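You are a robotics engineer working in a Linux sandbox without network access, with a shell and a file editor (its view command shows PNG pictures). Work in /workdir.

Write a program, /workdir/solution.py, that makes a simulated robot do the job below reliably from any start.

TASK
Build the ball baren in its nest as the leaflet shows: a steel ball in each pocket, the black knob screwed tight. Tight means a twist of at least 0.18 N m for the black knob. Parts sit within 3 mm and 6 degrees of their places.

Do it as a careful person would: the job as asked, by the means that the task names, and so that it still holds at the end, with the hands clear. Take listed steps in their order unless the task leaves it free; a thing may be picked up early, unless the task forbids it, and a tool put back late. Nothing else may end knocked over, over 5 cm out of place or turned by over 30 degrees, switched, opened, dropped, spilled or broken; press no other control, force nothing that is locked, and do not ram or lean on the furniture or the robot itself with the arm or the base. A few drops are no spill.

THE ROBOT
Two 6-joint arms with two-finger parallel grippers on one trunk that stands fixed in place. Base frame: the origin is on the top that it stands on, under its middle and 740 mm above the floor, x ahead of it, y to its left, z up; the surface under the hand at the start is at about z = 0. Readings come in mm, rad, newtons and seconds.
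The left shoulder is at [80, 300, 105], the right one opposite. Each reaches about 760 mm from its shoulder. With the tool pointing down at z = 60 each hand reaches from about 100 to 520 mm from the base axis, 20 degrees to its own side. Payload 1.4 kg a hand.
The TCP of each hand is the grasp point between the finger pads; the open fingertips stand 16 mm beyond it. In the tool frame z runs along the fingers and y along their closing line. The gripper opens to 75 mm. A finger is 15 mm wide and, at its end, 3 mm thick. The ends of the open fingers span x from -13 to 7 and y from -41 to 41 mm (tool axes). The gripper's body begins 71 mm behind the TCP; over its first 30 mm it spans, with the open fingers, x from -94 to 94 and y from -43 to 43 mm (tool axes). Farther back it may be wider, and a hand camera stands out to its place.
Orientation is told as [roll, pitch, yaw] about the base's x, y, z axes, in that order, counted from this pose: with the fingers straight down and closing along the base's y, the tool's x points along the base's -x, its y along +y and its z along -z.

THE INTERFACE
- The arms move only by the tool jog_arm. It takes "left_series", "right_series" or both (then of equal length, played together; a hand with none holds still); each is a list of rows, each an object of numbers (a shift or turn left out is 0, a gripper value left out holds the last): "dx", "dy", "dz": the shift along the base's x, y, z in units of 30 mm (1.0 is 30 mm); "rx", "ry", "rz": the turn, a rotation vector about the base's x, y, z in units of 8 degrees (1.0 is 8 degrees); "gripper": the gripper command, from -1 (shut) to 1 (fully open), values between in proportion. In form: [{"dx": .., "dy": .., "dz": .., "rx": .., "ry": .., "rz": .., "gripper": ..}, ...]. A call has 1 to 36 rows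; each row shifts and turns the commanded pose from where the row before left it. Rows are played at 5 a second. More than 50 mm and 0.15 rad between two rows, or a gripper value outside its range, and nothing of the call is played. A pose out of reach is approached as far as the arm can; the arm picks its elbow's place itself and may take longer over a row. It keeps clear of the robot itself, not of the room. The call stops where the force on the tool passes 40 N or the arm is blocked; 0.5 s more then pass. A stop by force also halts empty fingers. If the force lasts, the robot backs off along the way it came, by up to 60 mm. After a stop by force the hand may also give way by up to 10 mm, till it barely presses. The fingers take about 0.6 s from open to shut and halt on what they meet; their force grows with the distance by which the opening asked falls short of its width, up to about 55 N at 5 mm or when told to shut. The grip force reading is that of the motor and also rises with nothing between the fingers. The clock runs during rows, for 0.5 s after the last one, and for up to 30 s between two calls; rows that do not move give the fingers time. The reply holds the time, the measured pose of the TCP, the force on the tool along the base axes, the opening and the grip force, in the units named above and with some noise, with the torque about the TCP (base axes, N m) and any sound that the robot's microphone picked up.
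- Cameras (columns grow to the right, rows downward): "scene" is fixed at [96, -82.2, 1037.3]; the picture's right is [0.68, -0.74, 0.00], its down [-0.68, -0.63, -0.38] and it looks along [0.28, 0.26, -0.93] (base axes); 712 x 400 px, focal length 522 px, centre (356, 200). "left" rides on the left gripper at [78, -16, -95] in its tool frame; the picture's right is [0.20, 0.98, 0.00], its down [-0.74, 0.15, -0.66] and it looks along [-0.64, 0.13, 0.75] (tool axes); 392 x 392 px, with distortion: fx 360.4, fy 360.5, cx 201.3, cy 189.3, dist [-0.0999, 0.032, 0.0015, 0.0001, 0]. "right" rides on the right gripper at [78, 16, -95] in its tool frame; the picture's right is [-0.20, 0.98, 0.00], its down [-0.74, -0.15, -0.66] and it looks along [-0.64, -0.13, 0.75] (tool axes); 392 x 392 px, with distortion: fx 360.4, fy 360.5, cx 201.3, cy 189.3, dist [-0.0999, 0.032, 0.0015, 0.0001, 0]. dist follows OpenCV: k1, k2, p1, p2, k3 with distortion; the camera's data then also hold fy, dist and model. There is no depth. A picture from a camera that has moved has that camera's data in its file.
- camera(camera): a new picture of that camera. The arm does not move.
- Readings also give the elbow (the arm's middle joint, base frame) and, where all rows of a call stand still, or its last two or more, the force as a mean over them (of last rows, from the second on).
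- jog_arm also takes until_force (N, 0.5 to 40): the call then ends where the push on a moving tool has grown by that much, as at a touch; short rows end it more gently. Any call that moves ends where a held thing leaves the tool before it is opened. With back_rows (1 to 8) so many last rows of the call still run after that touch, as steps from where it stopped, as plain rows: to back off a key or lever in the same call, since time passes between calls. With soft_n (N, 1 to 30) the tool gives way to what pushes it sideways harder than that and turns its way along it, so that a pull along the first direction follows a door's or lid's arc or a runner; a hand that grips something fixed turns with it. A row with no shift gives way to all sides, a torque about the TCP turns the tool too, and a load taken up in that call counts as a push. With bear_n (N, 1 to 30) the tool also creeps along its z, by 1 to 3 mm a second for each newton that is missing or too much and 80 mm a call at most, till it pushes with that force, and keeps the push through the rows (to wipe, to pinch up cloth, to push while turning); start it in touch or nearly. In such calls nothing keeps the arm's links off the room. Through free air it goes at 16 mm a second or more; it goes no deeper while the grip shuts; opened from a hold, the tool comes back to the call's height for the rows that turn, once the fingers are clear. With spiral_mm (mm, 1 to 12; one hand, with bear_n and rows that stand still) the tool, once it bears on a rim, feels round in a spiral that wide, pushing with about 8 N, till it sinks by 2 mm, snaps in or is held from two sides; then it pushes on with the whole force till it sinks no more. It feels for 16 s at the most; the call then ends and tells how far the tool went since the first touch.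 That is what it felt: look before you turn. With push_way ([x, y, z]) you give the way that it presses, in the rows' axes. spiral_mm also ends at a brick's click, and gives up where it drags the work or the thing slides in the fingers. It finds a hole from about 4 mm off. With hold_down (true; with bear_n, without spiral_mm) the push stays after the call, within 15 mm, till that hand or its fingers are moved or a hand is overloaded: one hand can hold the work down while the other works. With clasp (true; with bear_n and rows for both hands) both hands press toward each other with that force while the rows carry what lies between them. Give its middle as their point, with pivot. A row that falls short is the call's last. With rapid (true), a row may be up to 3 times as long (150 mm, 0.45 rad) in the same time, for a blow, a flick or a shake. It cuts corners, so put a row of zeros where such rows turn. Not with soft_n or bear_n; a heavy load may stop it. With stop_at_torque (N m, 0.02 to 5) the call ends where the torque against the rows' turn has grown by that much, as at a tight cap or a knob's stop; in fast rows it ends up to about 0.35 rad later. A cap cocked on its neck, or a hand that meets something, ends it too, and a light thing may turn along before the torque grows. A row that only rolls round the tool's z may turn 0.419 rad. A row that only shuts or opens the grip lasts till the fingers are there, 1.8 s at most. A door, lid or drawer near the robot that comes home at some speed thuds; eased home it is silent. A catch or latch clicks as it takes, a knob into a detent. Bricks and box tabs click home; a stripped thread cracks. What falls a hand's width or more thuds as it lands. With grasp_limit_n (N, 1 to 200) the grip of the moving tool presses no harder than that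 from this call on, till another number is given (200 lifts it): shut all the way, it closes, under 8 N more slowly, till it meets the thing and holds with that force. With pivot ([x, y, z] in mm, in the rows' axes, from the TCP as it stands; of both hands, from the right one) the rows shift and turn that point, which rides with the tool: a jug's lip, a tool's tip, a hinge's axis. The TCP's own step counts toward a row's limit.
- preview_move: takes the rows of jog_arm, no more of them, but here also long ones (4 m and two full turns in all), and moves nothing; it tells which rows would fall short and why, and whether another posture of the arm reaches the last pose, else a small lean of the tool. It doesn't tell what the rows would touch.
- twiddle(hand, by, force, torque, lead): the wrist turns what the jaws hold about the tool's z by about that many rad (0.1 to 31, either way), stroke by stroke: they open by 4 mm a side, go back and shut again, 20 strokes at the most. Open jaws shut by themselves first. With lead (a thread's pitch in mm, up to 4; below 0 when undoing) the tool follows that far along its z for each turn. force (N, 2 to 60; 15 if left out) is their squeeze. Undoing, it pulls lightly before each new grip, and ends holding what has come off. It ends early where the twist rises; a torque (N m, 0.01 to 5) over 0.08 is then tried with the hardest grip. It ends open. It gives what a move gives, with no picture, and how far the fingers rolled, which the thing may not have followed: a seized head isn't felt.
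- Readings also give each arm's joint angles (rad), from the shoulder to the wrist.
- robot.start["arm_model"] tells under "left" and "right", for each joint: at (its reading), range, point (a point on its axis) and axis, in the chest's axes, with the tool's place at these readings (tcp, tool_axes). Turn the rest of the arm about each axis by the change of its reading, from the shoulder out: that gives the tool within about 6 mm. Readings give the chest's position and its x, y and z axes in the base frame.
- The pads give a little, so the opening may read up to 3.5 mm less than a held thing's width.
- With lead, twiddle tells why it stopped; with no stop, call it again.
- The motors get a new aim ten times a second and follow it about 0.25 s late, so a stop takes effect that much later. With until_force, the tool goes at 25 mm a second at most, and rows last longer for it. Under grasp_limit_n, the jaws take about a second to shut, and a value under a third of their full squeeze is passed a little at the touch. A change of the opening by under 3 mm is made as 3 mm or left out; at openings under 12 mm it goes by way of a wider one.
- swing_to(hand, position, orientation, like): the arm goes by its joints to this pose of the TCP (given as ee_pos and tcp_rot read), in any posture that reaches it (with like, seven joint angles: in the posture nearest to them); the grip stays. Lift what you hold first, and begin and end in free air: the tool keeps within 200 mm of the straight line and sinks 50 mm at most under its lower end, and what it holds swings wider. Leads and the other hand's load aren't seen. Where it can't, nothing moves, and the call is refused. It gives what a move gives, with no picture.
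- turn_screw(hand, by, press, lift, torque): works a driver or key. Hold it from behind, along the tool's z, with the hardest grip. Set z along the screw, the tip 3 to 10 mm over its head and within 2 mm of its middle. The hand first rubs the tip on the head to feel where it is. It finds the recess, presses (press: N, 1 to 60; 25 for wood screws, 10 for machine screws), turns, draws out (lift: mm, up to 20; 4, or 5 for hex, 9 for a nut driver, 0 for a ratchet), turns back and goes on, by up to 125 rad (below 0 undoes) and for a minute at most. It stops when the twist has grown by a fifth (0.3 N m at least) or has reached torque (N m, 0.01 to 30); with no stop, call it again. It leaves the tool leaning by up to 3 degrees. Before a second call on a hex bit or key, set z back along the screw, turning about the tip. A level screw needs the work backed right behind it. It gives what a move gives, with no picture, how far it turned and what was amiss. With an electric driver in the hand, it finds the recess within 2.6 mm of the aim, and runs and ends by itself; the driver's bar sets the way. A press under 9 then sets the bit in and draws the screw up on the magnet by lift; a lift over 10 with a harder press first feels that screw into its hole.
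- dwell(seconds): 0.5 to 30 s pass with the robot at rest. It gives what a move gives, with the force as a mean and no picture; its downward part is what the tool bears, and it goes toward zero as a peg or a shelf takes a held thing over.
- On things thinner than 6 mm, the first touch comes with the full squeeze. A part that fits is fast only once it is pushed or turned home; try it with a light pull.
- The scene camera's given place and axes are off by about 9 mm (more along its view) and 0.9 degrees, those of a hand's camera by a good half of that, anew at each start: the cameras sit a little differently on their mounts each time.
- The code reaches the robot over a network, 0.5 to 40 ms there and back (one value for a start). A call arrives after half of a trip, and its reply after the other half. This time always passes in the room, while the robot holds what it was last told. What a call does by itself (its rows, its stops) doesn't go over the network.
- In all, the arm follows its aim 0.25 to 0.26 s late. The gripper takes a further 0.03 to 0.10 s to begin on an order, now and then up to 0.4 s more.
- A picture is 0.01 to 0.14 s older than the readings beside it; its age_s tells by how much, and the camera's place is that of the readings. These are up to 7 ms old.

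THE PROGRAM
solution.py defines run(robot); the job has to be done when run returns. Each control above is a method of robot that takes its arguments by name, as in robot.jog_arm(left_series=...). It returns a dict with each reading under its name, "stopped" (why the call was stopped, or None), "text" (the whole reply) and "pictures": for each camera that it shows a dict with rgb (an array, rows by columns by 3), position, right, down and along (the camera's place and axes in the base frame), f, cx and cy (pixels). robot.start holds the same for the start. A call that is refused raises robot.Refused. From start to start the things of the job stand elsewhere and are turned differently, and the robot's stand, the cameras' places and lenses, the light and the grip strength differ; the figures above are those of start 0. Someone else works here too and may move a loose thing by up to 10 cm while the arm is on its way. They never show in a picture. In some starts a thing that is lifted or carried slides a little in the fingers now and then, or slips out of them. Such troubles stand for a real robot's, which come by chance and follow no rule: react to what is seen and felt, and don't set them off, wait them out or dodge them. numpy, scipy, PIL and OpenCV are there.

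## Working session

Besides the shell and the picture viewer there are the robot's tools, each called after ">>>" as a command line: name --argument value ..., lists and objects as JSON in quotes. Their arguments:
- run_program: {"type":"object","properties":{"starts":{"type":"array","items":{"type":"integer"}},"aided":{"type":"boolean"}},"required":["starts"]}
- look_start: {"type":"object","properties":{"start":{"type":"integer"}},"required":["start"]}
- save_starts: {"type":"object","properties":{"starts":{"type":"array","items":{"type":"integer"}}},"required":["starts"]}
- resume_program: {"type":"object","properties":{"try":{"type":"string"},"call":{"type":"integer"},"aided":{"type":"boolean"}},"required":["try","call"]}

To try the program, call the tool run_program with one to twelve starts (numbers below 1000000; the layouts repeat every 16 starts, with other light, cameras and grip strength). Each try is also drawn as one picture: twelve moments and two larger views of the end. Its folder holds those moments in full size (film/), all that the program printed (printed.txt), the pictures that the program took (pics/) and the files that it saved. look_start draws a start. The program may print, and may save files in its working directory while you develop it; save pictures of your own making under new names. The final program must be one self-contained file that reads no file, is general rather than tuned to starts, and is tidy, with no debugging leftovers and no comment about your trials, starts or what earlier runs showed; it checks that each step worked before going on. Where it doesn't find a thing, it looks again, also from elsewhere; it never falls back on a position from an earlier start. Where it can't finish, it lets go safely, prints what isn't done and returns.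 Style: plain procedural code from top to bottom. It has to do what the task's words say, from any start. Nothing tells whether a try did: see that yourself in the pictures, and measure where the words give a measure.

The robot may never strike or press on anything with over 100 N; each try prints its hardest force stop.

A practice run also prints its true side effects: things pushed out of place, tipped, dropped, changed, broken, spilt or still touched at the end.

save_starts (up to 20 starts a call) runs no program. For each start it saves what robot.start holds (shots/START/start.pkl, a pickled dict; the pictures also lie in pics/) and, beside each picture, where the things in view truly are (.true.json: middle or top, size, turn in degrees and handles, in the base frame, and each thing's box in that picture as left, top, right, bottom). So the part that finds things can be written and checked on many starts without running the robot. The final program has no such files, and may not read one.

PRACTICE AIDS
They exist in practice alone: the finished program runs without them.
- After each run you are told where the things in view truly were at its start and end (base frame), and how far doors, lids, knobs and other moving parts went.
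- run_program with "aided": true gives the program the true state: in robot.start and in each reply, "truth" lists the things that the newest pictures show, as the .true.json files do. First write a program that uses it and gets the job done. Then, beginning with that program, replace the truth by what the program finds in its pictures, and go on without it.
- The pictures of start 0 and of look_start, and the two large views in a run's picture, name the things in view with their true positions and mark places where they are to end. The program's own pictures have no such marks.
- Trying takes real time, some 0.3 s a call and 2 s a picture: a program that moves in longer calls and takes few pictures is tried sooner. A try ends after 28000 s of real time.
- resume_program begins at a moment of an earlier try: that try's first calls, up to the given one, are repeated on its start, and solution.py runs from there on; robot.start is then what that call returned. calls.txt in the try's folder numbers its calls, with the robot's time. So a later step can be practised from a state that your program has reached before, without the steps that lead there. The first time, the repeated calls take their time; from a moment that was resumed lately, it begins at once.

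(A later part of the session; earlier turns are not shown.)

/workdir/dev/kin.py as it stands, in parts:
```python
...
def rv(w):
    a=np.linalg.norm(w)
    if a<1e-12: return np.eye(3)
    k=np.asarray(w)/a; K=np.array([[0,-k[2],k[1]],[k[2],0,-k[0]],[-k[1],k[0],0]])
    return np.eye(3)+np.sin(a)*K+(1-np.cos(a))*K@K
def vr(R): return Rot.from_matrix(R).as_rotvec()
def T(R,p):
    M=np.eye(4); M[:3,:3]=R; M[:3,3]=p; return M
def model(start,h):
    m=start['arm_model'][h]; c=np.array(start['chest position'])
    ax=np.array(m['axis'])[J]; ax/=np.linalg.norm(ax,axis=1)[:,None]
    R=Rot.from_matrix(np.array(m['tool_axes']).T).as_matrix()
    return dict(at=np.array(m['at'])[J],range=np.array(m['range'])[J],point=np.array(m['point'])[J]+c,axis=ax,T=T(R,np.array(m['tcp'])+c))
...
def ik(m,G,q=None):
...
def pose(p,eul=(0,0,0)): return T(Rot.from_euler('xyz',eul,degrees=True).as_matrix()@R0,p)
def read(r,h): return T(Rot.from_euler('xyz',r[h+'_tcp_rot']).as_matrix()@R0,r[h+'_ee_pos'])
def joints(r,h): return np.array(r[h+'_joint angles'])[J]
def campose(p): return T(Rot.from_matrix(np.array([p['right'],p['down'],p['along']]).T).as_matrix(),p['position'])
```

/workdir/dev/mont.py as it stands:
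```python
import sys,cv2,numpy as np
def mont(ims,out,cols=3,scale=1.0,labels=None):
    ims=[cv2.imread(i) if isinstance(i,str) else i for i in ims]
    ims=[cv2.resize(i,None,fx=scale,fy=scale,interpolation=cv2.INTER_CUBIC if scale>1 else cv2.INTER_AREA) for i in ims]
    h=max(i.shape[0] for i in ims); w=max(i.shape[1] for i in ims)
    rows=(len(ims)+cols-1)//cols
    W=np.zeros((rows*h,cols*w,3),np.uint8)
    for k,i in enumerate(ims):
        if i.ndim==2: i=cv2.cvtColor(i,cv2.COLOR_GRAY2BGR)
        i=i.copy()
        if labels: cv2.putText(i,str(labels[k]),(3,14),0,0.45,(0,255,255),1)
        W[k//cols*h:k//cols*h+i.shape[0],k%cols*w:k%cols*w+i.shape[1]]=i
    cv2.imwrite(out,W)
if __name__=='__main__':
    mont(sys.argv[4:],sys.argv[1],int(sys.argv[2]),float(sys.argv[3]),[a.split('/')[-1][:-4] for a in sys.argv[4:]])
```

>>> run_program --starts '[0,3]' --aided true

```text
start 0: the program ran to its end; ended at 144 s after 146 calls; force stops 0; side effects: none; picture: runs/004_start0/film.png
truly, at the start (base frame, mm): steel ball middle [224.0, 239.0, 8.0], turned -55.0 degrees; steel ball middle [290.0, 263.0, 17.0], turned -90.0 degrees; steel ball middle [322.0, 314.0, 17.0], turned -113.0 degrees; steel ball middle [251.0, 285.0, 17.0], turned 150.0 degrees; steel ball middle [323.0, 203.0, 17.0], turned -148.0 degrees; steel ball middle [373.0, 342.0, 17.0], turned 34.0 degrees; steel ball middle [374.0, 446.0, 8.0], turned -168.0 degrees; steel ball middle [392.0, 378.0, 17.0], turned 176.0 degrees; white thrust disc middle [441.0, 199.0, 16.0], turned 177.0 degrees; red cushion ring middle [432.0, 452.0, 10.0], turned 104.0 degrees; beech cover middle [446.0, -120.0, 28.0], turned -117.0 degrees; brass collar middle [215.0, -45.0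, 4.0], turned 78.0 degrees; black knob middle [157.0, 135.0, 16.0], turned -71.0 degrees; yellow t-shirt middle [472.0, -397.0, 35.0], its own corners (two of the hem, then the upper outer ends) [[395.0, -404.0, 5.0], [467.0, -395.0, 6.0], [523.0, -498.0, 5.0], [418.0, -322.0, 5.0]], the middle of its top edge [558.0, -421.0, 9.0], 21% lying open; washing tub middle [470.0, -410.0, 43.0], turned -90.0 degrees; ball plate middle [350.0, 90.0, 44.0], turned -90.0 degrees
truly, at the end (base frame, mm): steel ball middle [224.0, 239.0, 8.0], turned -55.0 degrees; steel ball middle [290.0, 263.0, 17.0], turned -90.0 degrees; steel ball middle [251.0, 285.0, 17.0], turned 150.0 degrees; steel ball middle [323.0, 203.0, 17.0], turned -148.0 degrees; white thrust disc middle [441.0, 199.0, 16.0], turned 177.0 degrees; beech cover middle [446.0, -120.0, 28.0], turned -117.0 degrees; brass collar middle [215.0, -45.0, 4.0], turned 78.0 degrees; black knob middle [157.0, 135.0, 16.0], turned -71.0 degrees; yellow t-shirt middle [472.0, -397.0, 35.0], its own corners (two of the hem, then the upper outer ends) [[395.0, -404.0, 5.0], [467.0, -395.0, 6.0], [523.0, -498.0, 5.0], [418.0, -322.0, 5.0]], the middle of its top edge [558.0, -421.0, 9.0], 21% lying open; washing tub middle [470.0, -410.0, 43.0], turned -90.0 degrees; ball plate middle [350.0, 90.0, 44.0], turned -90.0 degrees; baren work board middle [375.0, 90.0, 10.0], turned -90.0 degrees; ball baren leaflet middle [640.0, 115.0, 133.0], turned -87.0 degrees
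] [-4.5, -4.8, -4.3] None []
right [231.4  52.7 173.6] err [0.5 0.6 0.4] [0.5 0.2 0.9] [-1.7, -5.9, -3.5] None []
right [235.1  53.  174.1] err [ 1.5 -1.5 -1.7] [-0.5 -0.5 -0.5] [2.1, 6.8, 2.7] None []
right [280.1  90.9 115. ] err [ 1.9 -3.3 -2.6] [-0.9 -0.4  0.3] [1.7, 3.0, 2.1] None []
right [236.   53.8 168.3] err [ 3.   0.3 -4.3] [ 0.1 -0.6 -0.6] [1.9, 1.3, -1.3] None []
right [247.2 -16.  171.9] err [-2.5 -1.7 -0.9] [ 0.1  0.8 -0.4] [2.7, 4.4, 1.9] None []
right [310.3 -22.2 174.1] err [2.  0.  1.6] [ 0.1 -0.5 -0.8] [-4.6, -3.9, -3.4] None []
right [336.8 -15.4 164.6] err [-0.1 -4.5  0.3] [-0.7 -0.1 -0.8] [-4.2, -3.5, -3.1] None []
right [336.8 -15.4 189.6] err [1.8 0.  0.1] [ 0.2 -0.8 -0.4] [-4.2, -3.7, -4.4] None []
right [336.8 -15.4 164.6] err [-2.3 -3.2 -2.2] [-0.8  0.4 -0.4] [5.1, 3.7, 3.2] None []
right [336.8 -40.4 169.6] err [ 2.2  0.2 -0.7] [-0.2 -0.4 -0.6] [4.5, 4.1, 3.5] None []
right [336.8 -15.4 164.6] err [-0.9 -2.1  0.5] [-0.   0.1  0.4] [-4.1, -4.4, -3.1] None []
right [311.8 -15.4 169.6] err [-1.6 -0.1 -1.2] [-0.1  0.6  0.4] [4.3, 3.7, 3.5] None []
right [336.8 -15.4 164.6] err [-0.1  0.7  2. ] [ 0.3 -0.3 -0.6] [-4.6, -3.6, -3.5] None []
right [286.   82.7 108.6] err [1.6 0.3 1.9] [1.  0.  0.9] [-3.9, -6.6, -2.9] None []
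right [273.6  -5.5 175.9] err [ 1.1 -1.5 -1. ] [-0.8 -0.  -1. ] [0.4, 0.7, 0.4] None []
right [327.1   1.1 157. ] err [-1.3 -0.4  0.6] [ 0.3  0.6 -0.5] [1.7, 0.3, 2.1] None []
right [283.   -5.6 189.2] err [ 3.  -0.2 -1.6] [-0.4 -0.6  0.4] [2.8, 3.5, 1.5] None []
right [356.6 -11.  130.3] err [3.8 0.7 0.1] [ 0.1 -0.5 -0.6] [-6.2, -3.7, -4.1] None []
right [279.4  44.1 166.2] err [2.3 2.  0.4] [ 0.4 -0.   0.8] [-1.6, -0.3, -2.6] None []
right [314.9  66.3 121.3] err [-0.8  0.5  0.9] [ 0.3  0.7 -0.7] [0.2, -0.3, 0.4] None []
right [314.9  66.3 146.3] err [0.9 2.1 1.3] [ 1.   0.2 -0.5] [-4.1, -7.7, -4.9] None []
right [314.9  66.3 121.3] err [-1.1 -1.3 -1.2] [-0.3  1.1 -0.4] [4.3, 8.3, 2.5] None []
right [314.9  41.3 126.3] err [-0.5 -1.5 -1.5] [-0.4  0.7 -0.5] [3.5, 6.0, 1.8] None []
right [314.9  66.3 121.3] err [ 0.9  1.1 -0.3] [0.8 0.  0.4] [-4.3, -7.3, -3.6] None []
right [289.9  66.3 126.3] err [ 0.6 -0.9 -2.9] [-0.1  0.9  0.5] [4.9, 7.1, 2.2] None []
right [314.9  66.3 121.3] err [ 1.5  1.7 -0.2] [ 0.6  0.1 -0.5] [-6.1, -6.2, -2.6] None []
right [262.    4.8 176.6] err [ 1.8  2.  -3.1] [0.5 0.4 0.8] [2.4, 5.1, 2.3] None []
right [ 300. -300.  150.] err [ 1.9 -0.9  0.5] [-0.6 -0.4 -0.3] [-3.2, 0.4, -2.3] None []

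start 3: the program ran to its end; ended at 140 s after 146 calls; force stops 0; side effects: none; picture: runs/004_start3/film.png
truly, at the start (base frame, mm): steel ball middle [190.0, 118.0, 8.0], turned 53.0 degrees; steel ball middle [153.0, 157.0, 8.0], turned 29.0 degrees; steel ball middle [235.0, 309.0, 17.0], turned 83.0 degrees; steel ball middle [224.0, 243.0, 8.0], turned -76.0 degrees; steel ball middle [458.0, 302.0, 17.0], turned 4.0 degrees; steel ball middle [308.0, 65.0, 17.0], turned -79.0 degrees; steel ball middle [509.0, 252.0, 17.0], turned -7.0 degrees; steel ball middle [262.0, 71.0, 17.0], turned -135.0 degrees; white thrust disc middle [434.0, 142.0, 16.0], turned 85.0 degrees; red cushion ring middle [395.0, 327.0, 14.0], turned 25.0 degrees; beech cover middle [465.0, -155.0, 28.0], turned 77.0 degrees; brass collar middle [269.0, -129.0, 13.0], turned -70.0 degrees; black knob middle [274.0, -226.0, 25.0], turned -13.0 degrees; yellow t-shirt middle [472.0, -497.0, 35.0], its own corners (two of the hem, then the upper outer ends) [[395.0, -504.0, 5.0], [467.0, -495.0, 6.0], [523.0, -598.0, 5.0], [418.0, -422.0, 5.0]], the middle of its top edge [558.0, -521.0, 9.0], 21% lying open; washing tub middle [470.0, -510.0, 43.0], turned -90.0 degrees; ball plate middle [350.0, -10.0, 44.0], turned -90.0 degrees
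truly, at the end (base frame, mm): steel ball middle [190.0, 118.0, 8.0], turned 53.0 degrees; steel ball middle [153.0, 157.0, 8.0], turned 29.0 degrees; steel ball middle [235.0, 309.0, 17.0], turned 83.0 degrees; steel ball middle [224.0, 243.0, 8.0], turned -76.0 degrees; steel ball middle [458.0, 302.0, 17.0], turned 4.0 degrees; steel ball middle [308.0, 65.0, 17.0], turned -79.0 degrees; steel ball middle [509.0, 252.0, 17.0], turned -7.0 degrees; steel ball middle [262.0, 71.0, 17.0], turned -135.0 degrees; white thrust disc middle [434.0, 142.0, 16.0], turned 85.0 degrees; red cushion ring middle [395.0, 327.0, 14.0], turned 25.0 degrees; beech cover middle [465.0, -155.0, 28.0], turned 77.0 degrees; brass collar middle [269.0, -129.0, 13.0], turned -70.0 degrees; black knob middle [274.0, -226.0, 25.0], turned -13.0 degrees; yellow t-shirt middle [472.0, -497.0, 35.0], its own corners (two of the hem, then the upper outer ends) [[395.0, -504.0, 5.0], [467.0, -495.0, 6.0], [523.0, -598.0, 5.0], [418.0, -422.0, 5.0]], the middle of its top edge [558.0, -521.0, 9.0], 21% lying open; washing tub middle [470.0, -510.0, 43.0], turned -90.0 degrees; ball plate middle [350.0, -10.0, 44.0], turned -90.0 degrees
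0.8] [-5.0, -3.1, -2.6] None []
right [280.1  -9.1 115. ] err [-1.9 -3.1 -2.4] [-0.6  0.5  0.8] [2.9, 0.2, -1.1] None []
right [236.  -46.2 168.3] err [ 3.1  0.5 -2.2] [ 0.1 -0.2 -0.6] [-0.4, 0.8, -3.1] None []
right [284.  -26.6 116.3] err [-1.1 -3.5 -1.2] [-0.5  0.2 -0.8] [-3.7, -2.7, -1.6] None []
right [ 247.2 -116.   171.9] err [ 2.2  2.3 -0.5] [ 0.9  0.3 -0.6] [2.7, 1.5, 2.0] None []
right [ 275.  -110.4  165.8] err [ 1.2 -2.6 -1.3] [-0.2  0.3 -0.8] [-3.4, -2.2, -3.9] None []
right [ 310.3 -122.2  174.1] err [ 2.   0.8 -0.3] [ 0.7 -0.5  0.8] [-3.1, -2.3, -2.8] None []
right [ 310.3 -122.2  199.1] err [ 2.5  1.2 -0.6] [ 0.6 -0.7  0.6] [-3.0, -3.1, -3.4] None []
right [ 310.3 -122.2  174.1] err [-1.9 -2.2 -1.8] [-0.3  0.6  0.2] [3.1, 2.4, 3.3] None []
right [ 310.3 -147.2  179.1] err [ 3.4 -0.3 -1.2] [-0.1 -0.6 -0.9] [3.2, 2.0, 2.6] None []
right [ 310.3 -122.2  174.1] err [-1.8 -2.3 -0.9] [-0.1  0.4  0.4] [-2.6, -1.9, -3.2] None []
right [ 285.3 -122.2  179.1] err [ 2.3  0.9 -0.5] [ 0.4 -0.2  0.4] [3.4, 2.0, 2.3] None []
right [ 310.3 -122.2  174.1] err [-1.1 -3.7 -1.2] [-0.6  0.2 -0.8] [-3.1, -1.8, -2.2] None []
right [323.9 -63.5 119.6] err [ 2.2 -0.3 -0.1] [ 0.2 -0.4 -0.7] [-5.1, -4.5, -2.3] None []
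right [ 336.8 -115.4  164.6] err [ 0.3 -3.6 -1.6] [-0.8  0.7 -0.8] [3.7, 1.8, 2.0] None []
right [232.6 -71.1 182.3] err [ 1.9 -0.2 -0.7] [ 0.5 -0.3  0.6] [-2.2, -3.3, -3.6] None []
right [296.8 -39.4 126.9] err [-1.2 -3.7 -0.5] [-0.7 -0.2 -0.8] [-3.6, -4.5, -3.2] None []
right [286.  -17.3 108.6] err [-0.5 -2.4 -1.4] [-0.3  0.7  0.6] [3.6, 4.0, 1.3] None []
right [320.5 -86.7 185.5] err [ 2.5 -0.9 -3.2] [-0.1 -0.4 -0.8] [-0.9, -0.2, -2.1] None []
right [ 273.6 -105.5  175.9] err [ 0.  -3.7 -2.3] [-0.7  0.3  0.5] [3.4, 2.8, 2.5] None []
right [ 273.6 -105.5  200.9] err [ 3.6 -0.6 -1.6] [ 0.2 -0.8  0.3] [-3.5, -2.9, -2.8] None []
right [ 273.6 -105.5  175.9] err [-0.8 -3.5 -1.6] [-0.7  0.4  0.2] [3.2, 2.2, 2.9] None []
right [ 273.6 -130.5  180.9] err [ 3.5 -0.  -1.7] [-0.1 -0.4 -0.7] [2.2, 2.3, 1.9] None []
right [ 273.6 -105.5  175.9] err [-2.4 -2.  -1.6] [0.  0.4 0.5] [-3.8, -2.5, -2.2] None []
right [ 248.6 -105.5  180.9] err [ 1.8 -0.1 -1.4] [ 0.4 -0.1  0.6] [4.0, 1.6, 2.8] None []
right [ 273.6 -105.5  175.9] err [-1.  -3.8 -2.2] [-0.6  0.4 -0.7] [-3.1, -1.1, -2.4] None []
right [327.1 -98.9 157. ] err [-2.  -1.9 -1.9] [ 0.1  0.9 -0.7] [2.0, 0.8, 1.4] None []
right [ 300. -300.  150.] err [ 2.7 -0.7 -1.5] [ 0.2 -0.5  0.6] [-3.2, 0.4, -1.3] None []
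```

```bash
cd /workdir/dev; cat > t2.py <<'EOF'
from kin import *
import cv2
from scipy.optimize import least_squares
np.set_printoptions(precision=2,suppress=True,linewidth=160)
log=pickle.load(open('../runs/003_start0/log.pkl','rb'))
pic=log[1][2]['pictures']['left']
K=np.array([[pic['f'],0,pic['cx']],[0,pic['fy'],pic['cy']],[0,0,1]]);D=np.array(pic['dist'])
z=lambda L:(np.array(L,float)+0.5)/2.8-0.5+[40,0]
cor=z([(530,15),(665,208),(615,403),(450,502),(265,490),(110,358),(90,150)])
poc=z([(389,107),(518,177),(548,303),(482,401),(362,430),(248,381),(195,270),(247,150)])
a=np.radians(180-22.5-45*np.arange(7)); Pc=np.c_[54.12*np.cos(a),54.12*np.sin(a),0*a]
ok,r,t=cv2.solvePnP(Pc,cor,K,D,flags=cv2.SOLVEPNP_IPPE); r,t=cv2.solvePnPRefineLM(Pc,cor,K,D,r,t)
print(cv2.projectPoints(Pc,r,t,K,D)[0][:,0]-cor)
M=T(cv2.Rodrigues(r)[0],t[:,0]); C=np.linalg.inv(M); print(C); Cn=campose(pic); print(Cn, np.degrees(vr(C[:3,:3]@Cn[:3,:3].T)))
def back(u,zz=0):
    d=np.c_[cv2.undistortPoints(np.array(u,float).reshape(-1,1,2),K,D)[:,0],np.ones(len(u))]@C[:3,:3].T
    return C[:3,3]+d*((zz-C[2,3])/d[:,2])[:,None]
P=back(poc); print(P,np.hypot(P[:,0],P[:,1]))
print('pocket width',back(z([(329,107),(448,107)])))
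for zz in (3,4,5,6): print('boss',zz,back(z([(310,290),(438,290),(374,238)]),zz))
for zz in (48,50,52,54): print('stud',zz,back(z([(360,452),(333,445),(388,445)]),zz))
for zz in (-2,-4): print('nest',back(z([(12,105),(740,183),(670,425),(477,540),(238,525)]),zz))
for zz in (-8,-10): print('bottom hole',back(z([(358,92),(422,92),(390,60),(390,126)]),zz))
EOF
python3 t2.py
```

```text
[[-0.03 -0.28]
 [-0.03  0.31]
 [-0.25 -0.2 ]
 [ 1.14  0.31]
 [-1.33 -0.68]
 [ 0.29  0.41]
 [ 0.18  0.12]]
[[ -0.12   0.75   0.65 -86.91]
 [  0.99   0.07   0.1   -0.53]
 [  0.03   0.65  -0.76 170.14]
 [  0.     0.     0.     1.  ]]
[[ -0.2    0.74   0.64 260.1 ]
 [  0.98   0.15   0.14  75.5 ]
 [  0.01   0.65  -0.76 198.1 ]
 [  0.     0.     0.     1.  ]] [ 1.12  0.16 -4.79]
[[-32.88  -0.1    0.  ]
 [-23.35  23.07   0.  ]
 [  0.14  32.58   0.  ]
 [ 23.23  23.28   0.  ]
 [ 32.76  -0.21   0.  ]
 [ 23.22 -23.35   0.  ]
 [  0.13 -32.92   0.  ]
 [-23.19 -23.43   0.  ]] [32.88 32.82 32.58 32.89 32.76 32.93 32.93 32.97]
pocket width [[-31.84  -9.96   0.  ]
 [-33.95   9.61   0.  ]]
boss 3 [[  0.59 -11.64   3.  ]
 [ -1.81  11.52   3.  ]
 [-10.71  -0.81   3.  ]]
boss 4 [[  0.06 -11.57   4.  ]
 [ -2.32  11.45   4.  ]
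 [-11.16  -0.81   4.  ]]
boss 5 [[ -0.46 -11.51   5.  ]
 [ -2.83  11.38   5.  ]
 [-11.62  -0.81   5.  ]]
boss 6 [[ -0.98 -11.44   6.  ]
 [ -3.34  11.31   6.  ]
 [-12.07  -0.81   6.  ]]
stud 48 [[ 3.02 -0.34 48.  ]
 [ 2.14 -4.41 48.  ]
 [ 1.32  3.72 48.  ]]
stud 50 [[ 1.55 -0.34 50.  ]
 [ 0.68 -4.35 50.  ]
 [-0.12  3.65 50.  ]]
stud 52 [[ 0.08 -0.35 52.  ]
 [-0.78 -4.28 52.  ]
 [-1.57  3.58 52.  ]]
stud 54 [[-1.39 -0.35 54.  ]
 [-2.24 -4.22 54.  ]
 [-3.01  3.51 54.  ]]
nest [[-26.69 -63.15  -2.  ]
 [-26.38  62.82  -2.  ]
 [ 26.21  63.54  -2.  ]
 [ 61.85  27.66  -2.  ]
 [ 62.66 -26.14  -2.  ]]
nest [[-25.99 -63.87  -4.  ]
 [-25.68  63.56  -4.  ]
 [ 27.52  64.28  -4.  ]
 [ 63.58  27.99  -4.  ]
 [ 64.4  -26.44  -4.  ]]
bottom hole [[-32.34  -5.59  -8.  ]
 [-33.52   5.34  -8.  ]
 [-38.26  -0.58  -8.  ]
 [-27.04   0.38  -8.  ]]
bottom hole [[-31.73  -5.64 -10.  ]
 [-32.92   5.4  -10.  ]
 [-37.72  -0.58 -10.  ]
 [-26.37   0.39 -10.  ]]
```

```bash
cd /workdir/dev; cat > vis.py <<'EOF'
from kin import *
import cv2
def proj(pic,P):
    x,y=P[...,0]/P[...,2],P[...,1]/P[...,2]
    k1,k2,p1,p2,_=pic.get('dist',np.zeros(5))
    r=x*x+y*y; s=1+k1*r+k2*r*r
    return np.stack([pic['f']*(x*s+2*p1*x*y+p2*(r+2*x*x))+pic['cx'],pic.get('fy',pic['f'])*(y*s+p1*(r+2*y*y)+2*p2*x*y)+pic['cy']],-1)
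def ray(pic,u):
    K=np.array([[pic['f'],0,pic['cx']],[0,pic.get('fy',pic['f']),pic['cy']],[0,0,1]])
    v=cv2.undistortPoints(np.array(u,float).reshape(-1,1,2),K,np.array(pic.get('dist',np.zeros(5))))[:,0]
    return np.c_[v,np.ones(len(v))]
def ap(M,P): return P@M[:3,:3].T+M[:3,3]
inv=np.linalg.inv
def circle(r,z,n=32,c=(0,0)):
    a=(np.arange(n)+.5)*2*np.pi/n
    return np.c_[c[0]+r*np.cos(a),c[1]+r*np.sin(a),z+0*a,-np.sin(a),np.cos(a),0*a]
def octagon(ap_,z,n=10):
    o=[]
    for k in range(8):
        a=k*np.pi/4; s=np.linspace(-.36,.36,n)*ap_
        o.append(np.c_[ap_*np.cos(a)-s*np.sin(a),ap_*np.sin(a)+s*np.cos(a),z+0*s,-np.sin(a)+0*s,np.cos(a)+0*s,0*s])
    return np.vstack(o)
def plate_model(rp=10,R=33):
    return np.vstack([octagon(50,0,14)]+[circle(rp,0,20,(R*np.cos(k*np.pi/4),R*np.sin(k*np.pi/4))) for k in range(8)])
def prep(pic,s=0.8):
    im=np.log(cv2.GaussianBlur(pic['rgb'].astype(np.float32),(0,0),s)+12)
    return im
def sample(im,u):
    sh=u.shape[:-1]; u=u.reshape(-1,2).astype(np.float32)
    n=len(u); w=1024; pad=(-n)%w
    u=np.vstack([u,np.zeros((pad,2),np.float32)]).reshape(-1,w,2)
    o=cv2.remap(im,u,None,cv2.INTER_LINEAR,borderMode=cv2.BORDER_REPLICATE)
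    return o.reshape(n+pad,-1)[:n].reshape(sh+(-1,))
def normals(pic,M,E):
    u=proj(pic,ap(M,E[...,:3])); t=proj(pic,ap(M,E[...,:3]+0.1*E[...,3:6]))-u
    t/=np.linalg.norm(t,axis=-1,keepdims=True)+1e-12
    return u,np.stack([t[...,1],-t[...,0]],-1)
def search(im,u,n,L):
    s=np.arange(-L-1,L+1.01,0.5)
    t=np.c_[-n[:,1],n[:,0]]
    pr=sum(sample(im,u[:,None]+s[None,:,None]*n[:,None]+k*t[:,None]) for k in (-1,0,1))/3
    g=np.linalg.norm(pr[:,2:]-pr[:,:-2],axis=2); s=s[1:-1]
    pk=(g[:,1:-1]>=g[:,:-2])&(g[:,1:-1]>g[:,2:])
    sc=np.minimum(g[:,1:-1],0.15)*pk*np.exp(-0.5*(s[1:-1]/(0.8*L))**2)
    i=sc.argmax(1)+1; r=np.arange(len(u))
    a,b,c=g[r,i-1],g[r,i],g[r,i+1]
    d=s[i]+0.25*(a-c)/np.minimum(a-2*b+c,-1e-6)
    ok=(sc.max(1)>0.01)&(u.min(1)>2)&(u[:,0]<im.shape[1]-3)&(u[:,1]<im.shape[0]-3)
    return np.where(ok,d,0),np.minimum(b,0.08)/0.08*ok
def fit6(pic,im,M,E,Ls=(6,4,3,2,2,1.5,1.5)):
    for L in Ls:
        u,n=normals(pic,M,E); d,w=search(im,u,n,L)
        Jm=[]
        for k in range(6):
            e=np.zeros(6); e[k]=1e-3
            Jm.append(((proj(pic,ap(M@T(rv(e[3:]/50),e[:3]),E[:,:3]))-u)*n).sum(1)/1e-3)
        Jm=np.array(Jm).T; x=np.zeros(6)
        for it in range(5):
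            ww=w/(1+((d-Jm@x)/(0.25*L))**2)
            x=np.linalg.solve(Jm.T@(Jm*ww[:,None])+0.02*np.eye(6),Jm.T@(ww*d))
        M=M@T(rv(x[3:]/50),x[:3])
    r=d-Jm@x
    return M,(w*(np.abs(r)<0.6)).mean(),r,w
def coarse(pic,im,M,E,R=45):
    gx=cv2.Sobel(im,cv2.CV_32F,1,0)/8; gy=cv2.Sobel(im,cv2.CV_32F,0,1)/8
    xx,yy,xy=(gx*gx).sum(2),(gy*gy).sum(2),(gx*gy).sum(2)
    F=np.dstack([xx-yy,2*xy])/(xx+yy+0.03**2)[...,None]
    F=cv2.GaussianBlur(F,(0,0),1.2); best=(-1,None)
    for yaw in np.arange(-10,11,2.5):
      for sc in (0.94,0.97,1,1.03,1.06):
        M1=M@T(rv([0,0,np.radians(yaw)]),[0,0,0]); M1[:3,3]*=sc
        u,n=normals(pic,M1,E); k=np.c_[n[:,0]**2-n[:,1]**2,2*n[:,0]*n[:,1]]
        Fp=np.pad(F,((300,300),(300,300),(0,0))); S=0
        for (x,y),kk in zip(np.clip(np.round(u),-200,600).astype(int)+300,k.astype(np.float32)):
            S=S+Fp[y-R:y+R+1,x-R:x+R+1]@kk
        j=np.unravel_index(S.argmax(),S.shape)
        if S[j]>best[0]:
            c=proj(pic,M1[:3,3])+[j[1]-R,j[0]-R]; a=M1[:3,3]; b=ray(pic,[c])[0]
            w=np.cross(a/np.linalg.norm(a),b/np.linalg.norm(b))
            best=(S[j],T(rv(w),[0,0,0])@M1)
    return best[1],best[0]/len(E)
def draw(pic,M,E,s=2,im=None,col=(0,255,0)):
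    if im is None: im=cv2.resize(pic['rgb'][...,::-1].copy(),None,fx=s,fy=s,interpolation=cv2.INTER_CUBIC)
    for x,y in (proj(pic,ap(M,E[:,:3]))+.5)*s-.5:
        if abs(x)<5000 and abs(y)<5000: cv2.circle(im,(int(round(x)),int(round(y))),0 if s<2 else 1,col,-1)
    return im
EOF
cat > t3.py <<'EOF'
from vis import *
from mont import mont
import sys
np.set_printoptions(precision=2,suppress=True,linewidth=160)
for run in sys.argv[1:]:
    st,log=pickle.load(open(f'../runs/{run}/log.pkl','rb'))
    P=np.array([t['centre'] for t in st['truth'] if t['name']=='ball plate'][0]); P[2]=23
    W=T(np.eye(3),P); E=plate_model(); ims=[]; out=[]
    for h,r,pr,cmd in log:
        pic=pr['pictures'][h]; im=prep(pic); Cn=campose(pic)
        M,s=coarse(pic,im,inv(Cn)@W,E[::2])
        M,q,res,w=fit6(pic,im,M,E)
        C=W@inv(M); out.append((h,r,Cn,C,q,cmd))
        ims.append(draw(pic,M,E,1))
        if len(sys.argv)==2: print(h,'%.2f %.2f'%(s,q),C[:3,3]-Cn[:3,3],np.degrees(vr(C[:3,:3]@Cn[:3,:3].T)),'rad res %.2f'%np.median(res[112:][w[112:]>.5]))
    mont(ims[::5],'/tmp/m.png',4)
    pickle.dump((st,out),open(f'/tmp/{run}.pkl','wb'))
EOF
python3 t3.py 004_start0
```

```text
left 0.69 0.85 [17.09 -2.52 -0.09] [ 1.68 -1.46 -4.48] rad res 0.35
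left 0.63 0.90 [16.53 -0.28 -6.11] [ 0.77 -2.97 -4.08] rad res 0.31
left 0.71 0.91 [ 1.33 14.37 -2.33] [ 1.79  0.56 -4.74] rad res 0.31
left 0.68 0.88 [16.8   0.14 -5.35] [ 0.79 -2.21 -4.47] rad res 0.32
left 0.61 0.89 [16.73 -0.68 -2.23] [ 1.24 -1.94 -4.53] rad res 0.25
left 0.70 0.88 [ 4.67 14.94 -2.94] [ 1.93  0.17 -4.79] rad res 0.30
left 0.70 0.85 [18.28 -4.38  1.69] [ 1.9  -0.15 -4.82] rad res 0.30
left 0.71 0.86 [18.67 -4.03  0.81] [ 2.   -0.02 -4.75] rad res 0.34
left 0.70 0.85 [19.3  -3.93  1.35] [ 1.86 -0.05 -4.77] rad res 0.32
left 0.72 0.87 [18.52 -4.26  1.32] [ 1.88 -0.06 -4.85] rad res 0.31
left 0.44 0.90 [17.84  2.66  2.78] [ 2.43 -1.7  -4.39] rad res 0.21
left 0.56 0.89 [13.32  9.04 -1.14] [ 2.11 -0.98 -4.89] rad res 0.25
left 0.66 0.84 [ 3.61 14.93 -1.01] [ 2.18  0.75 -4.5 ] rad res 0.36
left 0.73 0.88 [14.83  3.78 -0.25] [ 1.78  0.2  -4.82] rad res 0.32
left 0.69 0.88 [ 5.36 14.57 -1.38] [ 1.91  0.61 -4.71] rad res 0.34
left 0.66 0.83 [15.71 -0.1  -4.07] [ 1.09 -1.55 -4.76] rad res 0.34
left 0.57 0.89 [14.68  5.65 -3.76] [ 1.62 -2.07 -4.79] rad res 0.21
left 0.58 0.91 [14.69  6.55 -3.84] [ 1.58 -1.98 -4.38] rad res 0.20
left 0.57 0.90 [14.52  5.79 -4.5 ] [ 1.38 -2.14 -4.47] rad res 0.23
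left 0.56 0.88 [13.93  5.51 -3.18] [ 1.61 -1.97 -4.5 ] rad res 0.25
left 0.70 0.85 [ 3.15 14.97 -3.15] [ 2.15  0.45 -4.68] rad res 0.40
left 0.62 0.86 [ 9.74 10.6  -5.18] [ 1.34 -0.32 -4.81] rad res 0.35
left 0.65 0.88 [ 6.   12.7  -7.68] [ 2.01 -1.42 -4.63] rad res 0.32
left 0.52 0.70 [16.8   2.76 -2.77] [ 1.21 -0.55 -4.67] rad res 0.28
left 0.76 0.89 [ 4.33 13.85 -3.86] [ 1.85  0.26 -4.75] rad res 0.35
left 0.70 0.87 [10.1  11.31 -2.93] [ 1.86 -0.24 -4.4 ] rad res 0.36
left 0.57 0.87 [15.59  6.27  2.34] [ 2.39 -0.79 -4.55] rad res 0.26
left 0.57 0.86 [15.82  6.7   1.93] [ 2.42 -0.78 -4.5 ] rad res 0.22
left 0.57 0.89 [15.98  6.41  1.48] [ 2.13 -0.88 -4.64] rad res 0.20
left 0.57 0.90 [15.24  5.85  1.87] [ 2.4  -0.91 -4.67] rad res 0.25
left 0.67 0.89 [ 7.66 13.6  -1.45] [ 2.79 -0.15 -4.25] rad res 0.33
right 0.75 0.61 [-11.73   4.2   -1.07] [ 0.59 -0.56 -6.41] rad res 0.72
right 0.75 0.67 [-8.45  5.54  2.54] [-0.68  0.28 -6.83] rad res 0.60
right 0.77 0.59 [-8.32  7.94 -1.88] [ 0.56 -1.39 -6.25] rad res 0.82
right 0.76 0.64 [-15.72   1.09   2.31] [-0.59  0.31 -7.16] rad res 0.65
right 0.75 0.67 [-14.76  -1.94   2.05] [ 0.51  0.83 -6.99] rad res 0.59
right 0.74 0.65 [-13.57   3.35   1.03] [ 0.45 -0.76 -6.29] rad res 0.59
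right 0.78 0.67 [-15.87   1.91   2.36] [-0.35 -0.34 -7.42] rad res 0.59
right 0.77 0.66 [-14.95   1.58   1.92] [-0.51 -0.25 -7.43] rad res 0.66
right 0.79 0.64 [-15.44   1.12   2.19] [-0.27 -0.21 -7.39] rad res 0.66
right 0.79 0.66 [-16.03   2.02   2.12] [-0.23 -0.22 -7.04] rad res 0.61
right 0.73 0.63 [-5.5  11.09 -4.9 ] [ 1.59 -1.87 -6.7 ] rad res 0.72
right 0.78 0.57 [-6.79 11.09 -4.26] [ 0.84 -1.56 -6.72] rad res 0.82
right 0.73 0.62 [-6.24  7.31 -0.51] [ 0.82  0.   -6.6 ] rad res 0.71
right 0.79 0.62 [-4.19 10.38 -1.55] [-0.22 -0.57 -7.27] rad res 0.72
right 0.72 0.67 [-13.17   4.16   1.53] [ 0.82 -0.34 -6.74] rad res 0.56
right 0.79 0.63 [-16.36   0.39   4.73] [-0.49 -0.23 -7.27] rad res 0.65
right 0.78 0.60 [-13.97  -2.86   4.81] [-1.07  0.66 -7.08] rad res 0.74
right 0.77 0.57 [-12.77  -3.06   5.23] [-1.31  0.74 -6.87] rad res 0.70
right 0.76 0.59 [-13.44  -3.24   5.43] [-1.12  0.81 -7.  ] rad res 0.67
right 0.77 0.60 [-14.68  -1.63   5.42] [-1.05  0.85 -6.85] rad res 0.65
right 0.77 0.57 [-8.66  4.96 -1.05] [-0.36 -0.85 -6.78] rad res 0.85
right 0.74 0.69 [-12.52   5.08   4.39] [-1.27  1.05 -7.18] rad res 0.58
right 0.76 0.63 [-14.82  -3.16   2.84] [-0.05  0.76 -7.25] rad res 0.66
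right 0.76 0.71 [-12.11   5.95   3.24] [-0.7   1.04 -6.76] rad res 0.55
right 0.77 0.60 [-12.81   0.58   7.33] [-2.33  0.65 -6.87] rad res 0.66
right 0.81 0.66 [-2.59  7.82  1.08] [-0.75  0.31 -6.6 ] rad res 0.62
right 0.74 0.57 [-12.44  -0.22   2.41] [-0.61 -0.32 -7.22] rad res 0.77
right 0.75 0.59 [-13.13   0.01   1.8 ] [-0.9  -0.27 -7.1 ] rad res 0.72
right 0.75 0.60 [-12.19  -0.83   2.27] [-0.51 -0.33 -7.08] rad res 0.65
right 0.74 0.60 [-13.67   0.55   2.12] [-0.48 -0.33 -6.9 ] rad res 0.73
right 0.76 0.65 [-11.     4.62   1.36] [ 0.25 -0.62 -6.61] rad res 0.61
```

View /tmp/m.png

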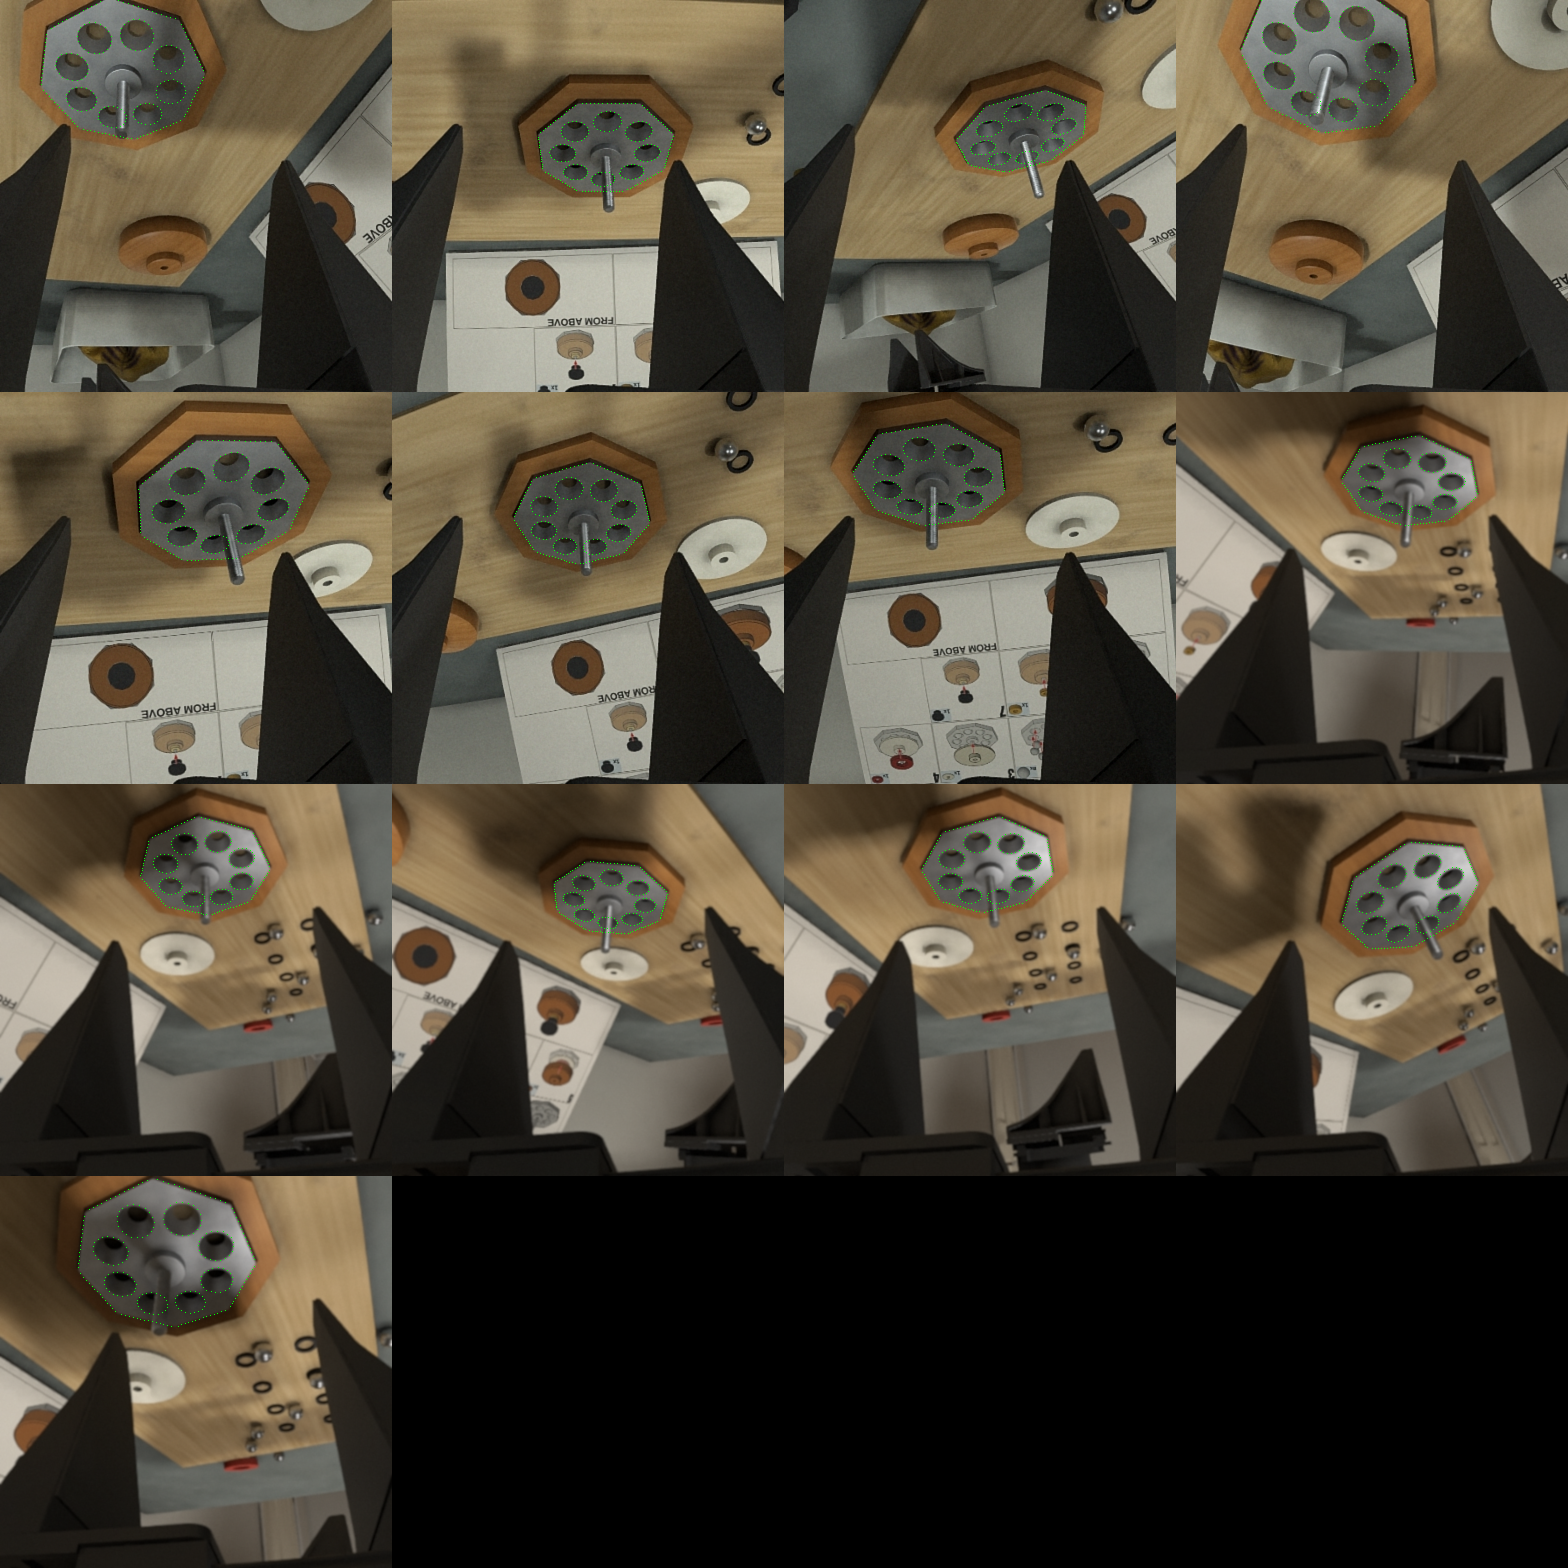

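```bash
cd /workdir/dev; python3 - <<'EOF'
import re
s=open('vis.py').read()
s=s.replace("im=np.log(cv2.GaussianBlur(pic['rgb'].astype(np.float32),(0,0),s)+12)","im=cv2.GaussianBlur(pic['rgb'].astype(np.float32),(0,0),s)+12")
s=s.replace("g=np.linalg.norm(pr[:,2:]-pr[:,:-2],axis=2); s=s[1:-1]","g=np.linalg.norm(pr[:,2:]-pr[:,:-2],axis=2)/pr.mean((1,2))[:,None]; s=s[1:-1]")
s=s.replace("    gx=cv2.Sobel(im,","    im=np.log(im)\n    gx=cv2.Sobel(im,")
s=s.replace("rp=10,","rp=9.85,")
open('vis.py','w').write(s)
EOF
python3 t3.py 004_start0 | awk '{print $1,$2,$3,$NF}' | sed -n '1~6p'; python3 t3.py 004_start3 004_start3
cat > t4.py <<'EOF'
from vis import *
from scipy.optimize import least_squares
np.set_printoptions(precision=2,suppress=True,linewidth=160)
for run in ('004_start0','004_start3'):
  st,out=pickle.load(open(f'/tmp/{run}.pkl','rb'))
  P=np.array([t['centre'] for t in st['truth'] if t['name']=='ball plate'][0]); P[2]=23
  for h in ('left','right'):
    D=[o for o in out if o[0]==h and o[4]>0.6]; m=model(st,h)
    X0=inv(read(st,h))@campose(st['pictures'][h])
    for name,use in (('cam',[0,1,0,0]),('cam+joint',[1,1,0,0]),('+grav',[1,1,1,0]),('+base',[1,1,1,1])):
      def res(x,raw=False):
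        o=[]
        for _,r,Cn,C,q,cmd in D:
            qq=joints(r,h); F0,Jm,Pj,A=fk(m,qq,True)
            # gravity lever arms
            com=F0[:3,3]+F0[:3,:3]@[-40,0,-130]
            lev=np.einsum('ij,ij->i',np.cross(com-Pj,[0,0,-1]),A)/300
            F=fk(m,qq+np.radians(x[:6]*use[0]+x[12:18]*lev*use[2]))@inv(F0)@Cn@T(rv(np.radians(x[9:12])),x[6:9])
            F=T(rv(np.radians(x[21:24]*use[3])),x[18:21]*use[3])@F
            E=F@inv(C)   # world error
            o.append(np.r_[ap(E,P)-P,np.degrees(vr(E[:3,:3]))])
        o=np.array(o)
        if raw: return o
        return np.r_[(o/[.5,.5,.5,.2,.2,.2]).ravel(),x/np.r_[[3]*6,[5]*3,[.7]*3,[2]*6,[3]*3,[1]*3]]
      x=least_squares(res,np.zeros(24),loss='soft_l1').x
      print(run,h,len(D),name,'rms',res(x,True).std(0),'\n     joint',x[:6],'cam',x[6:12],*(['grav',x[12:18]] if use[2] else []),*(['base',x[18:]] if use[3] else []))
EOF
python3 t4.py
```

```text
left 0.70 0.92 -0.04
left 0.71 0.94 -0.05
left 0.66 0.91 -0.05
left 0.56 0.91 -0.01
left 0.76 0.96 -0.02
left 0.66 0.95 -0.01
right 0.74 0.88 0.27
right 0.78 0.93 0.34
right 0.78 0.90 0.30
right 0.76 0.96 0.18
right 0.74 0.89 0.24
004_start0 left 31 cam rms [1.12 0.91 0.73 0.13 0.17 0.12] 
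     joint [0. 0. 0. 0. 0. 0.] cam [13.55  2.81  7.6   0.01 -2.59  4.36]
004_start0 left 31 cam+joint rms [0.59 0.73 0.53 0.14 0.17 0.12] 
     joint [ 0.43  0.28 -0.06 -0.11  0.09 -4.56] cam [ 5.49  1.82  5.41 -0.02  0.67  0.63]
004_start0 left 31 +grav rms [0.5  0.73 0.46 0.12 0.16 0.12] 
     joint [ 0.48 -0.2   0.08 -0.13  0.11 -4.46] cam [5.79 1.58 6.16 0.04 0.64 0.68] grav [ 0.    0.39 -0.21  2.35  1.04  0.04]
004_start0 left 31 +base rms [0.42 0.69 0.34 0.11 0.09 0.11] 
     joint [ 0.15 -0.44  0.86 -0.15 -0.08 -4.71] cam [ 7.37  0.91  6.07 -0.04  0.39  0.39] grav [ 0.    0.36 -0.99  3.05  1.76 -0.  ] base [-0.24 -1.09 -2.66  0.59 -0.14  0.  ]
004_start0 right 31 cam rms [2.86 1.61 0.92 0.49 0.63 0.19] 
     joint [0. 0. 0. 0. 0. 0.] cam [12.01 -1.99 -6.57 -0.32 -5.79  3.65]
004_start0 right 31 cam+joint rms [0.87 0.85 1.17 0.25 0.16 0.17] 
     joint [ 0.21 -0.05  1.15 -0.79  1.38  6.29] cam [-1.16  1.94 -7.83 -0.75 -0.92 -0.24]
004_start0 right 31 +grav rms [0.84 0.85 0.86 0.21 0.2  0.16] 
     joint [ 0.22 -1.78  2.72 -1.24  1.36  6.29] cam [-1.17  2.45 -6.61 -0.55 -0.94 -0.23] grav [-0.    0.97 -1.07  1.49  3.34  0.06]
004_start0 right 31 +base rms [0.78 0.74 0.51 0.11 0.11 0.16] 
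     joint [ 0.34  0.49  0.29 -1.37  0.78  6.77] cam [-3.16  1.73 -5.05 -0.47 -0.54 -0.04] grav [0.   0.08 0.63 0.13 0.98 0.09] base [ 0.32 -6.79  0.05 -0.63 -0.96 -0.09]
004_start3 left 31 cam rms [0.7  2.41 1.55 1.12 0.31 0.22] 
     joint [0. 0. 0. 0. 0. 0.] cam [-0.26 -6.67 14.36 -1.49  0.27  1.78]
004_start3 left 31 cam+joint rms [0.59 0.6  0.73 0.2  0.13 0.15] 
     joint [ 0.91  0.06  0.55 -0.89  1.85 -0.34] cam [-0.02 -2.54 11.96 -0.32  0.26  0.29]
004_start3 left 31 +grav rms [0.57 0.6  0.61 0.17 0.12 0.15] 
     joint [ 0.96 -0.53  1.56 -0.98  1.92 -0.28] cam [ 0.02 -2.68 12.76 -0.25  0.26  0.31] grav [ 0.    0.35 -1.01  1.76  2.28 -0.14]
004_start3 left 31 +base rms [0.55 0.56 0.37 0.12 0.1  0.13] 
     joint [ 0.84 -0.32  0.61 -1.16  1.6  -0.45] cam [ 1.14 -2.66 13.41 -0.15  0.01  0.06] grav [-0.    0.19  0.05  0.56  1.87 -0.15] base [-0.4   0.58 -1.67  0.58 -0.39  0.21]
004_start3 right 31 cam rms [4.46 3.04 1.42 1.31 0.26 0.33] 
     joint [0. 0. 0. 0. 0. 0.] cam [ 8.4   2.12  5.82 -2.42 -1.3  -1.24]
004_start3 right 31 cam+joint rms [0.9  0.82 1.42 0.27 0.21 0.16] 
     joint [ 1.22 -0.69  1.51 -2.8   0.74  1.21] cam [ 1.44  5.75  0.85 -0.7  -0.94 -0.68]
004_start3 right 31 +grav rms [0.85 0.76 0.49 0.29 0.28 0.15] 
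     joint [ 1.1  -2.56  2.7  -2.93  0.63  1.14] cam [ 1.9   5.5   2.18 -0.58 -0.96 -0.76] grav [-0.    1.6  -1.26  3.37  2.88  0.18]
004_start3 right 31 +base rms [0.55 0.64 0.33 0.1  0.1  0.13] 
     joint [ 1.16  0.06 -0.59 -2.54  0.31  0.36] cam [-1.79  4.39  5.6  -0.33 -0.38 -0.15] grav [0.   0.56 0.79 1.74 1.95 0.13] base [-1.99  1.08 -1.12 -0.34 -1.12 -1.14]
```

```bash
cd /workdir/dev; cat > t5.py <<'EOF'
from kin import *
st=pickle.load(open('../shots/0/start.pkl','rb'))
m=model(st,'left')
print('min tilt for margin 0.06; rows z, cols rho')
rhos=[120,200,300,360,400,430,460,490,520,550,580,610,640,680]
print('    ',rhos)
for z in (15,40,70,90,110,130,160,200):
    o=[]
    for rho in rhos:
        for t in range(-20,80,2):
            q,e,mg=ik(m,pose((60+rho,300,z),(0,-t,0)))
            if e<0.1 and mg.min()>0.06: o.append(t);break
        else: o.append(None)
    print('%4d'%z,o)
print('yaw dependence, tool vertical, max rho')
for z in (90,110):
  o=[]
  for yaw in (0,30,60,90,110):
    for rho in range(520,200,-5):
        q,e,mg=ik(m,pose((60+rho,300,z),(0,0,yaw)))
        if e<0.1 and mg.min()>0.02: o.append((yaw,rho));break
  print(z,o)
EOF
python3 t5.py; python3 -c "
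import json
for s in range(16):
  for c in ('scene','left','right'):
    for x in json.load(open(f'../shots/{s}/pics/000_{c}.true.json'))['things']:
        if s in (2,5) and c=='scene' and ('leaf' in x['name'] or 'board' in x['name']): print(s,x)
"
```

```text
min tilt for margin 0.06; rows z, cols rho
     [120, 200, 300, 360, 400, 430, 460, 490, 520, 550, 580, 610, 640, 680]
  15 [-20, -20, -20, -16, -10, -6, 0, 6, 14, 20, 26, 34, 40, 50]
  40 [-20, -20, -20, -14, -8, -2, 2, 8, 16, 22, 28, 36, 42, 52]
  70 [-20, -20, -16, -8, -4, 2, 6, 12, 18, 24, 30, 38, 44, 54]
  90 [-20, -20, -12, -6, 0, 4, 8, 14, 20, 26, 32, 40, 46, 56]
 110 [-16, -16, -8, -2, 2, 6, 12, 16, 22, 28, 34, 42, 48, 56]
 130 [-6, -10, -4, 2, 6, 10, 14, 18, 24, 30, 38, 44, 50, 58]
 160 [8, 0, 2, 6, 10, 14, 18, 22, 28, 34, 40, 46, 52, 62]
 200 [24, 12, 10, 14, 18, 20, 24, 28, 34, 40, 46, 52, 58, 66]
yaw dependence, tool vertical, max rho
90 [(0, 415), (30, 420), (60, 435), (90, 455), (110, 475)]
110 [(0, 395), (30, 400), (60, 415), (90, 435), (110, 450)]
2 {'name': 'ball baren leaflet', 'centre': [545.0, 95.0, 133.0], 'size': [420.0, 193.0, 265.0], 'yaw': -91.0, 'tilt': 0, 'foot_top_z': [0.0, 265.0], 'box': [360, 0, 608, 249]}
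2 {'name': 'baren work board', 'centre': [275.0, 90.0, 10.0], 'size': [680.0, 280.0, 19.0], 'yaw': -90.0, 'tilt': 0, 'foot_top_z': [0.0, 19.0], 'box': [241, 96, 556, 400]}
5 {'name': 'baren work board', 'centre': [375.0, -110.0, 10.0], 'size': [680.0, 280.0, 19.0], 'yaw': -90.0, 'tilt': 0, 'foot_top_z': [0.0, 19.0], 'box': [253, 96, 577, 307]}
5 {'name': 'ball baren leaflet', 'centre': [638.0, -110.0, 133.0], 'size': [420.0, 193.0, 265.0], 'yaw': -90.0, 'tilt': 0, 'foot_top_z': [0.0, 265.0], 'box': [362, 0, 605, 171]}
```

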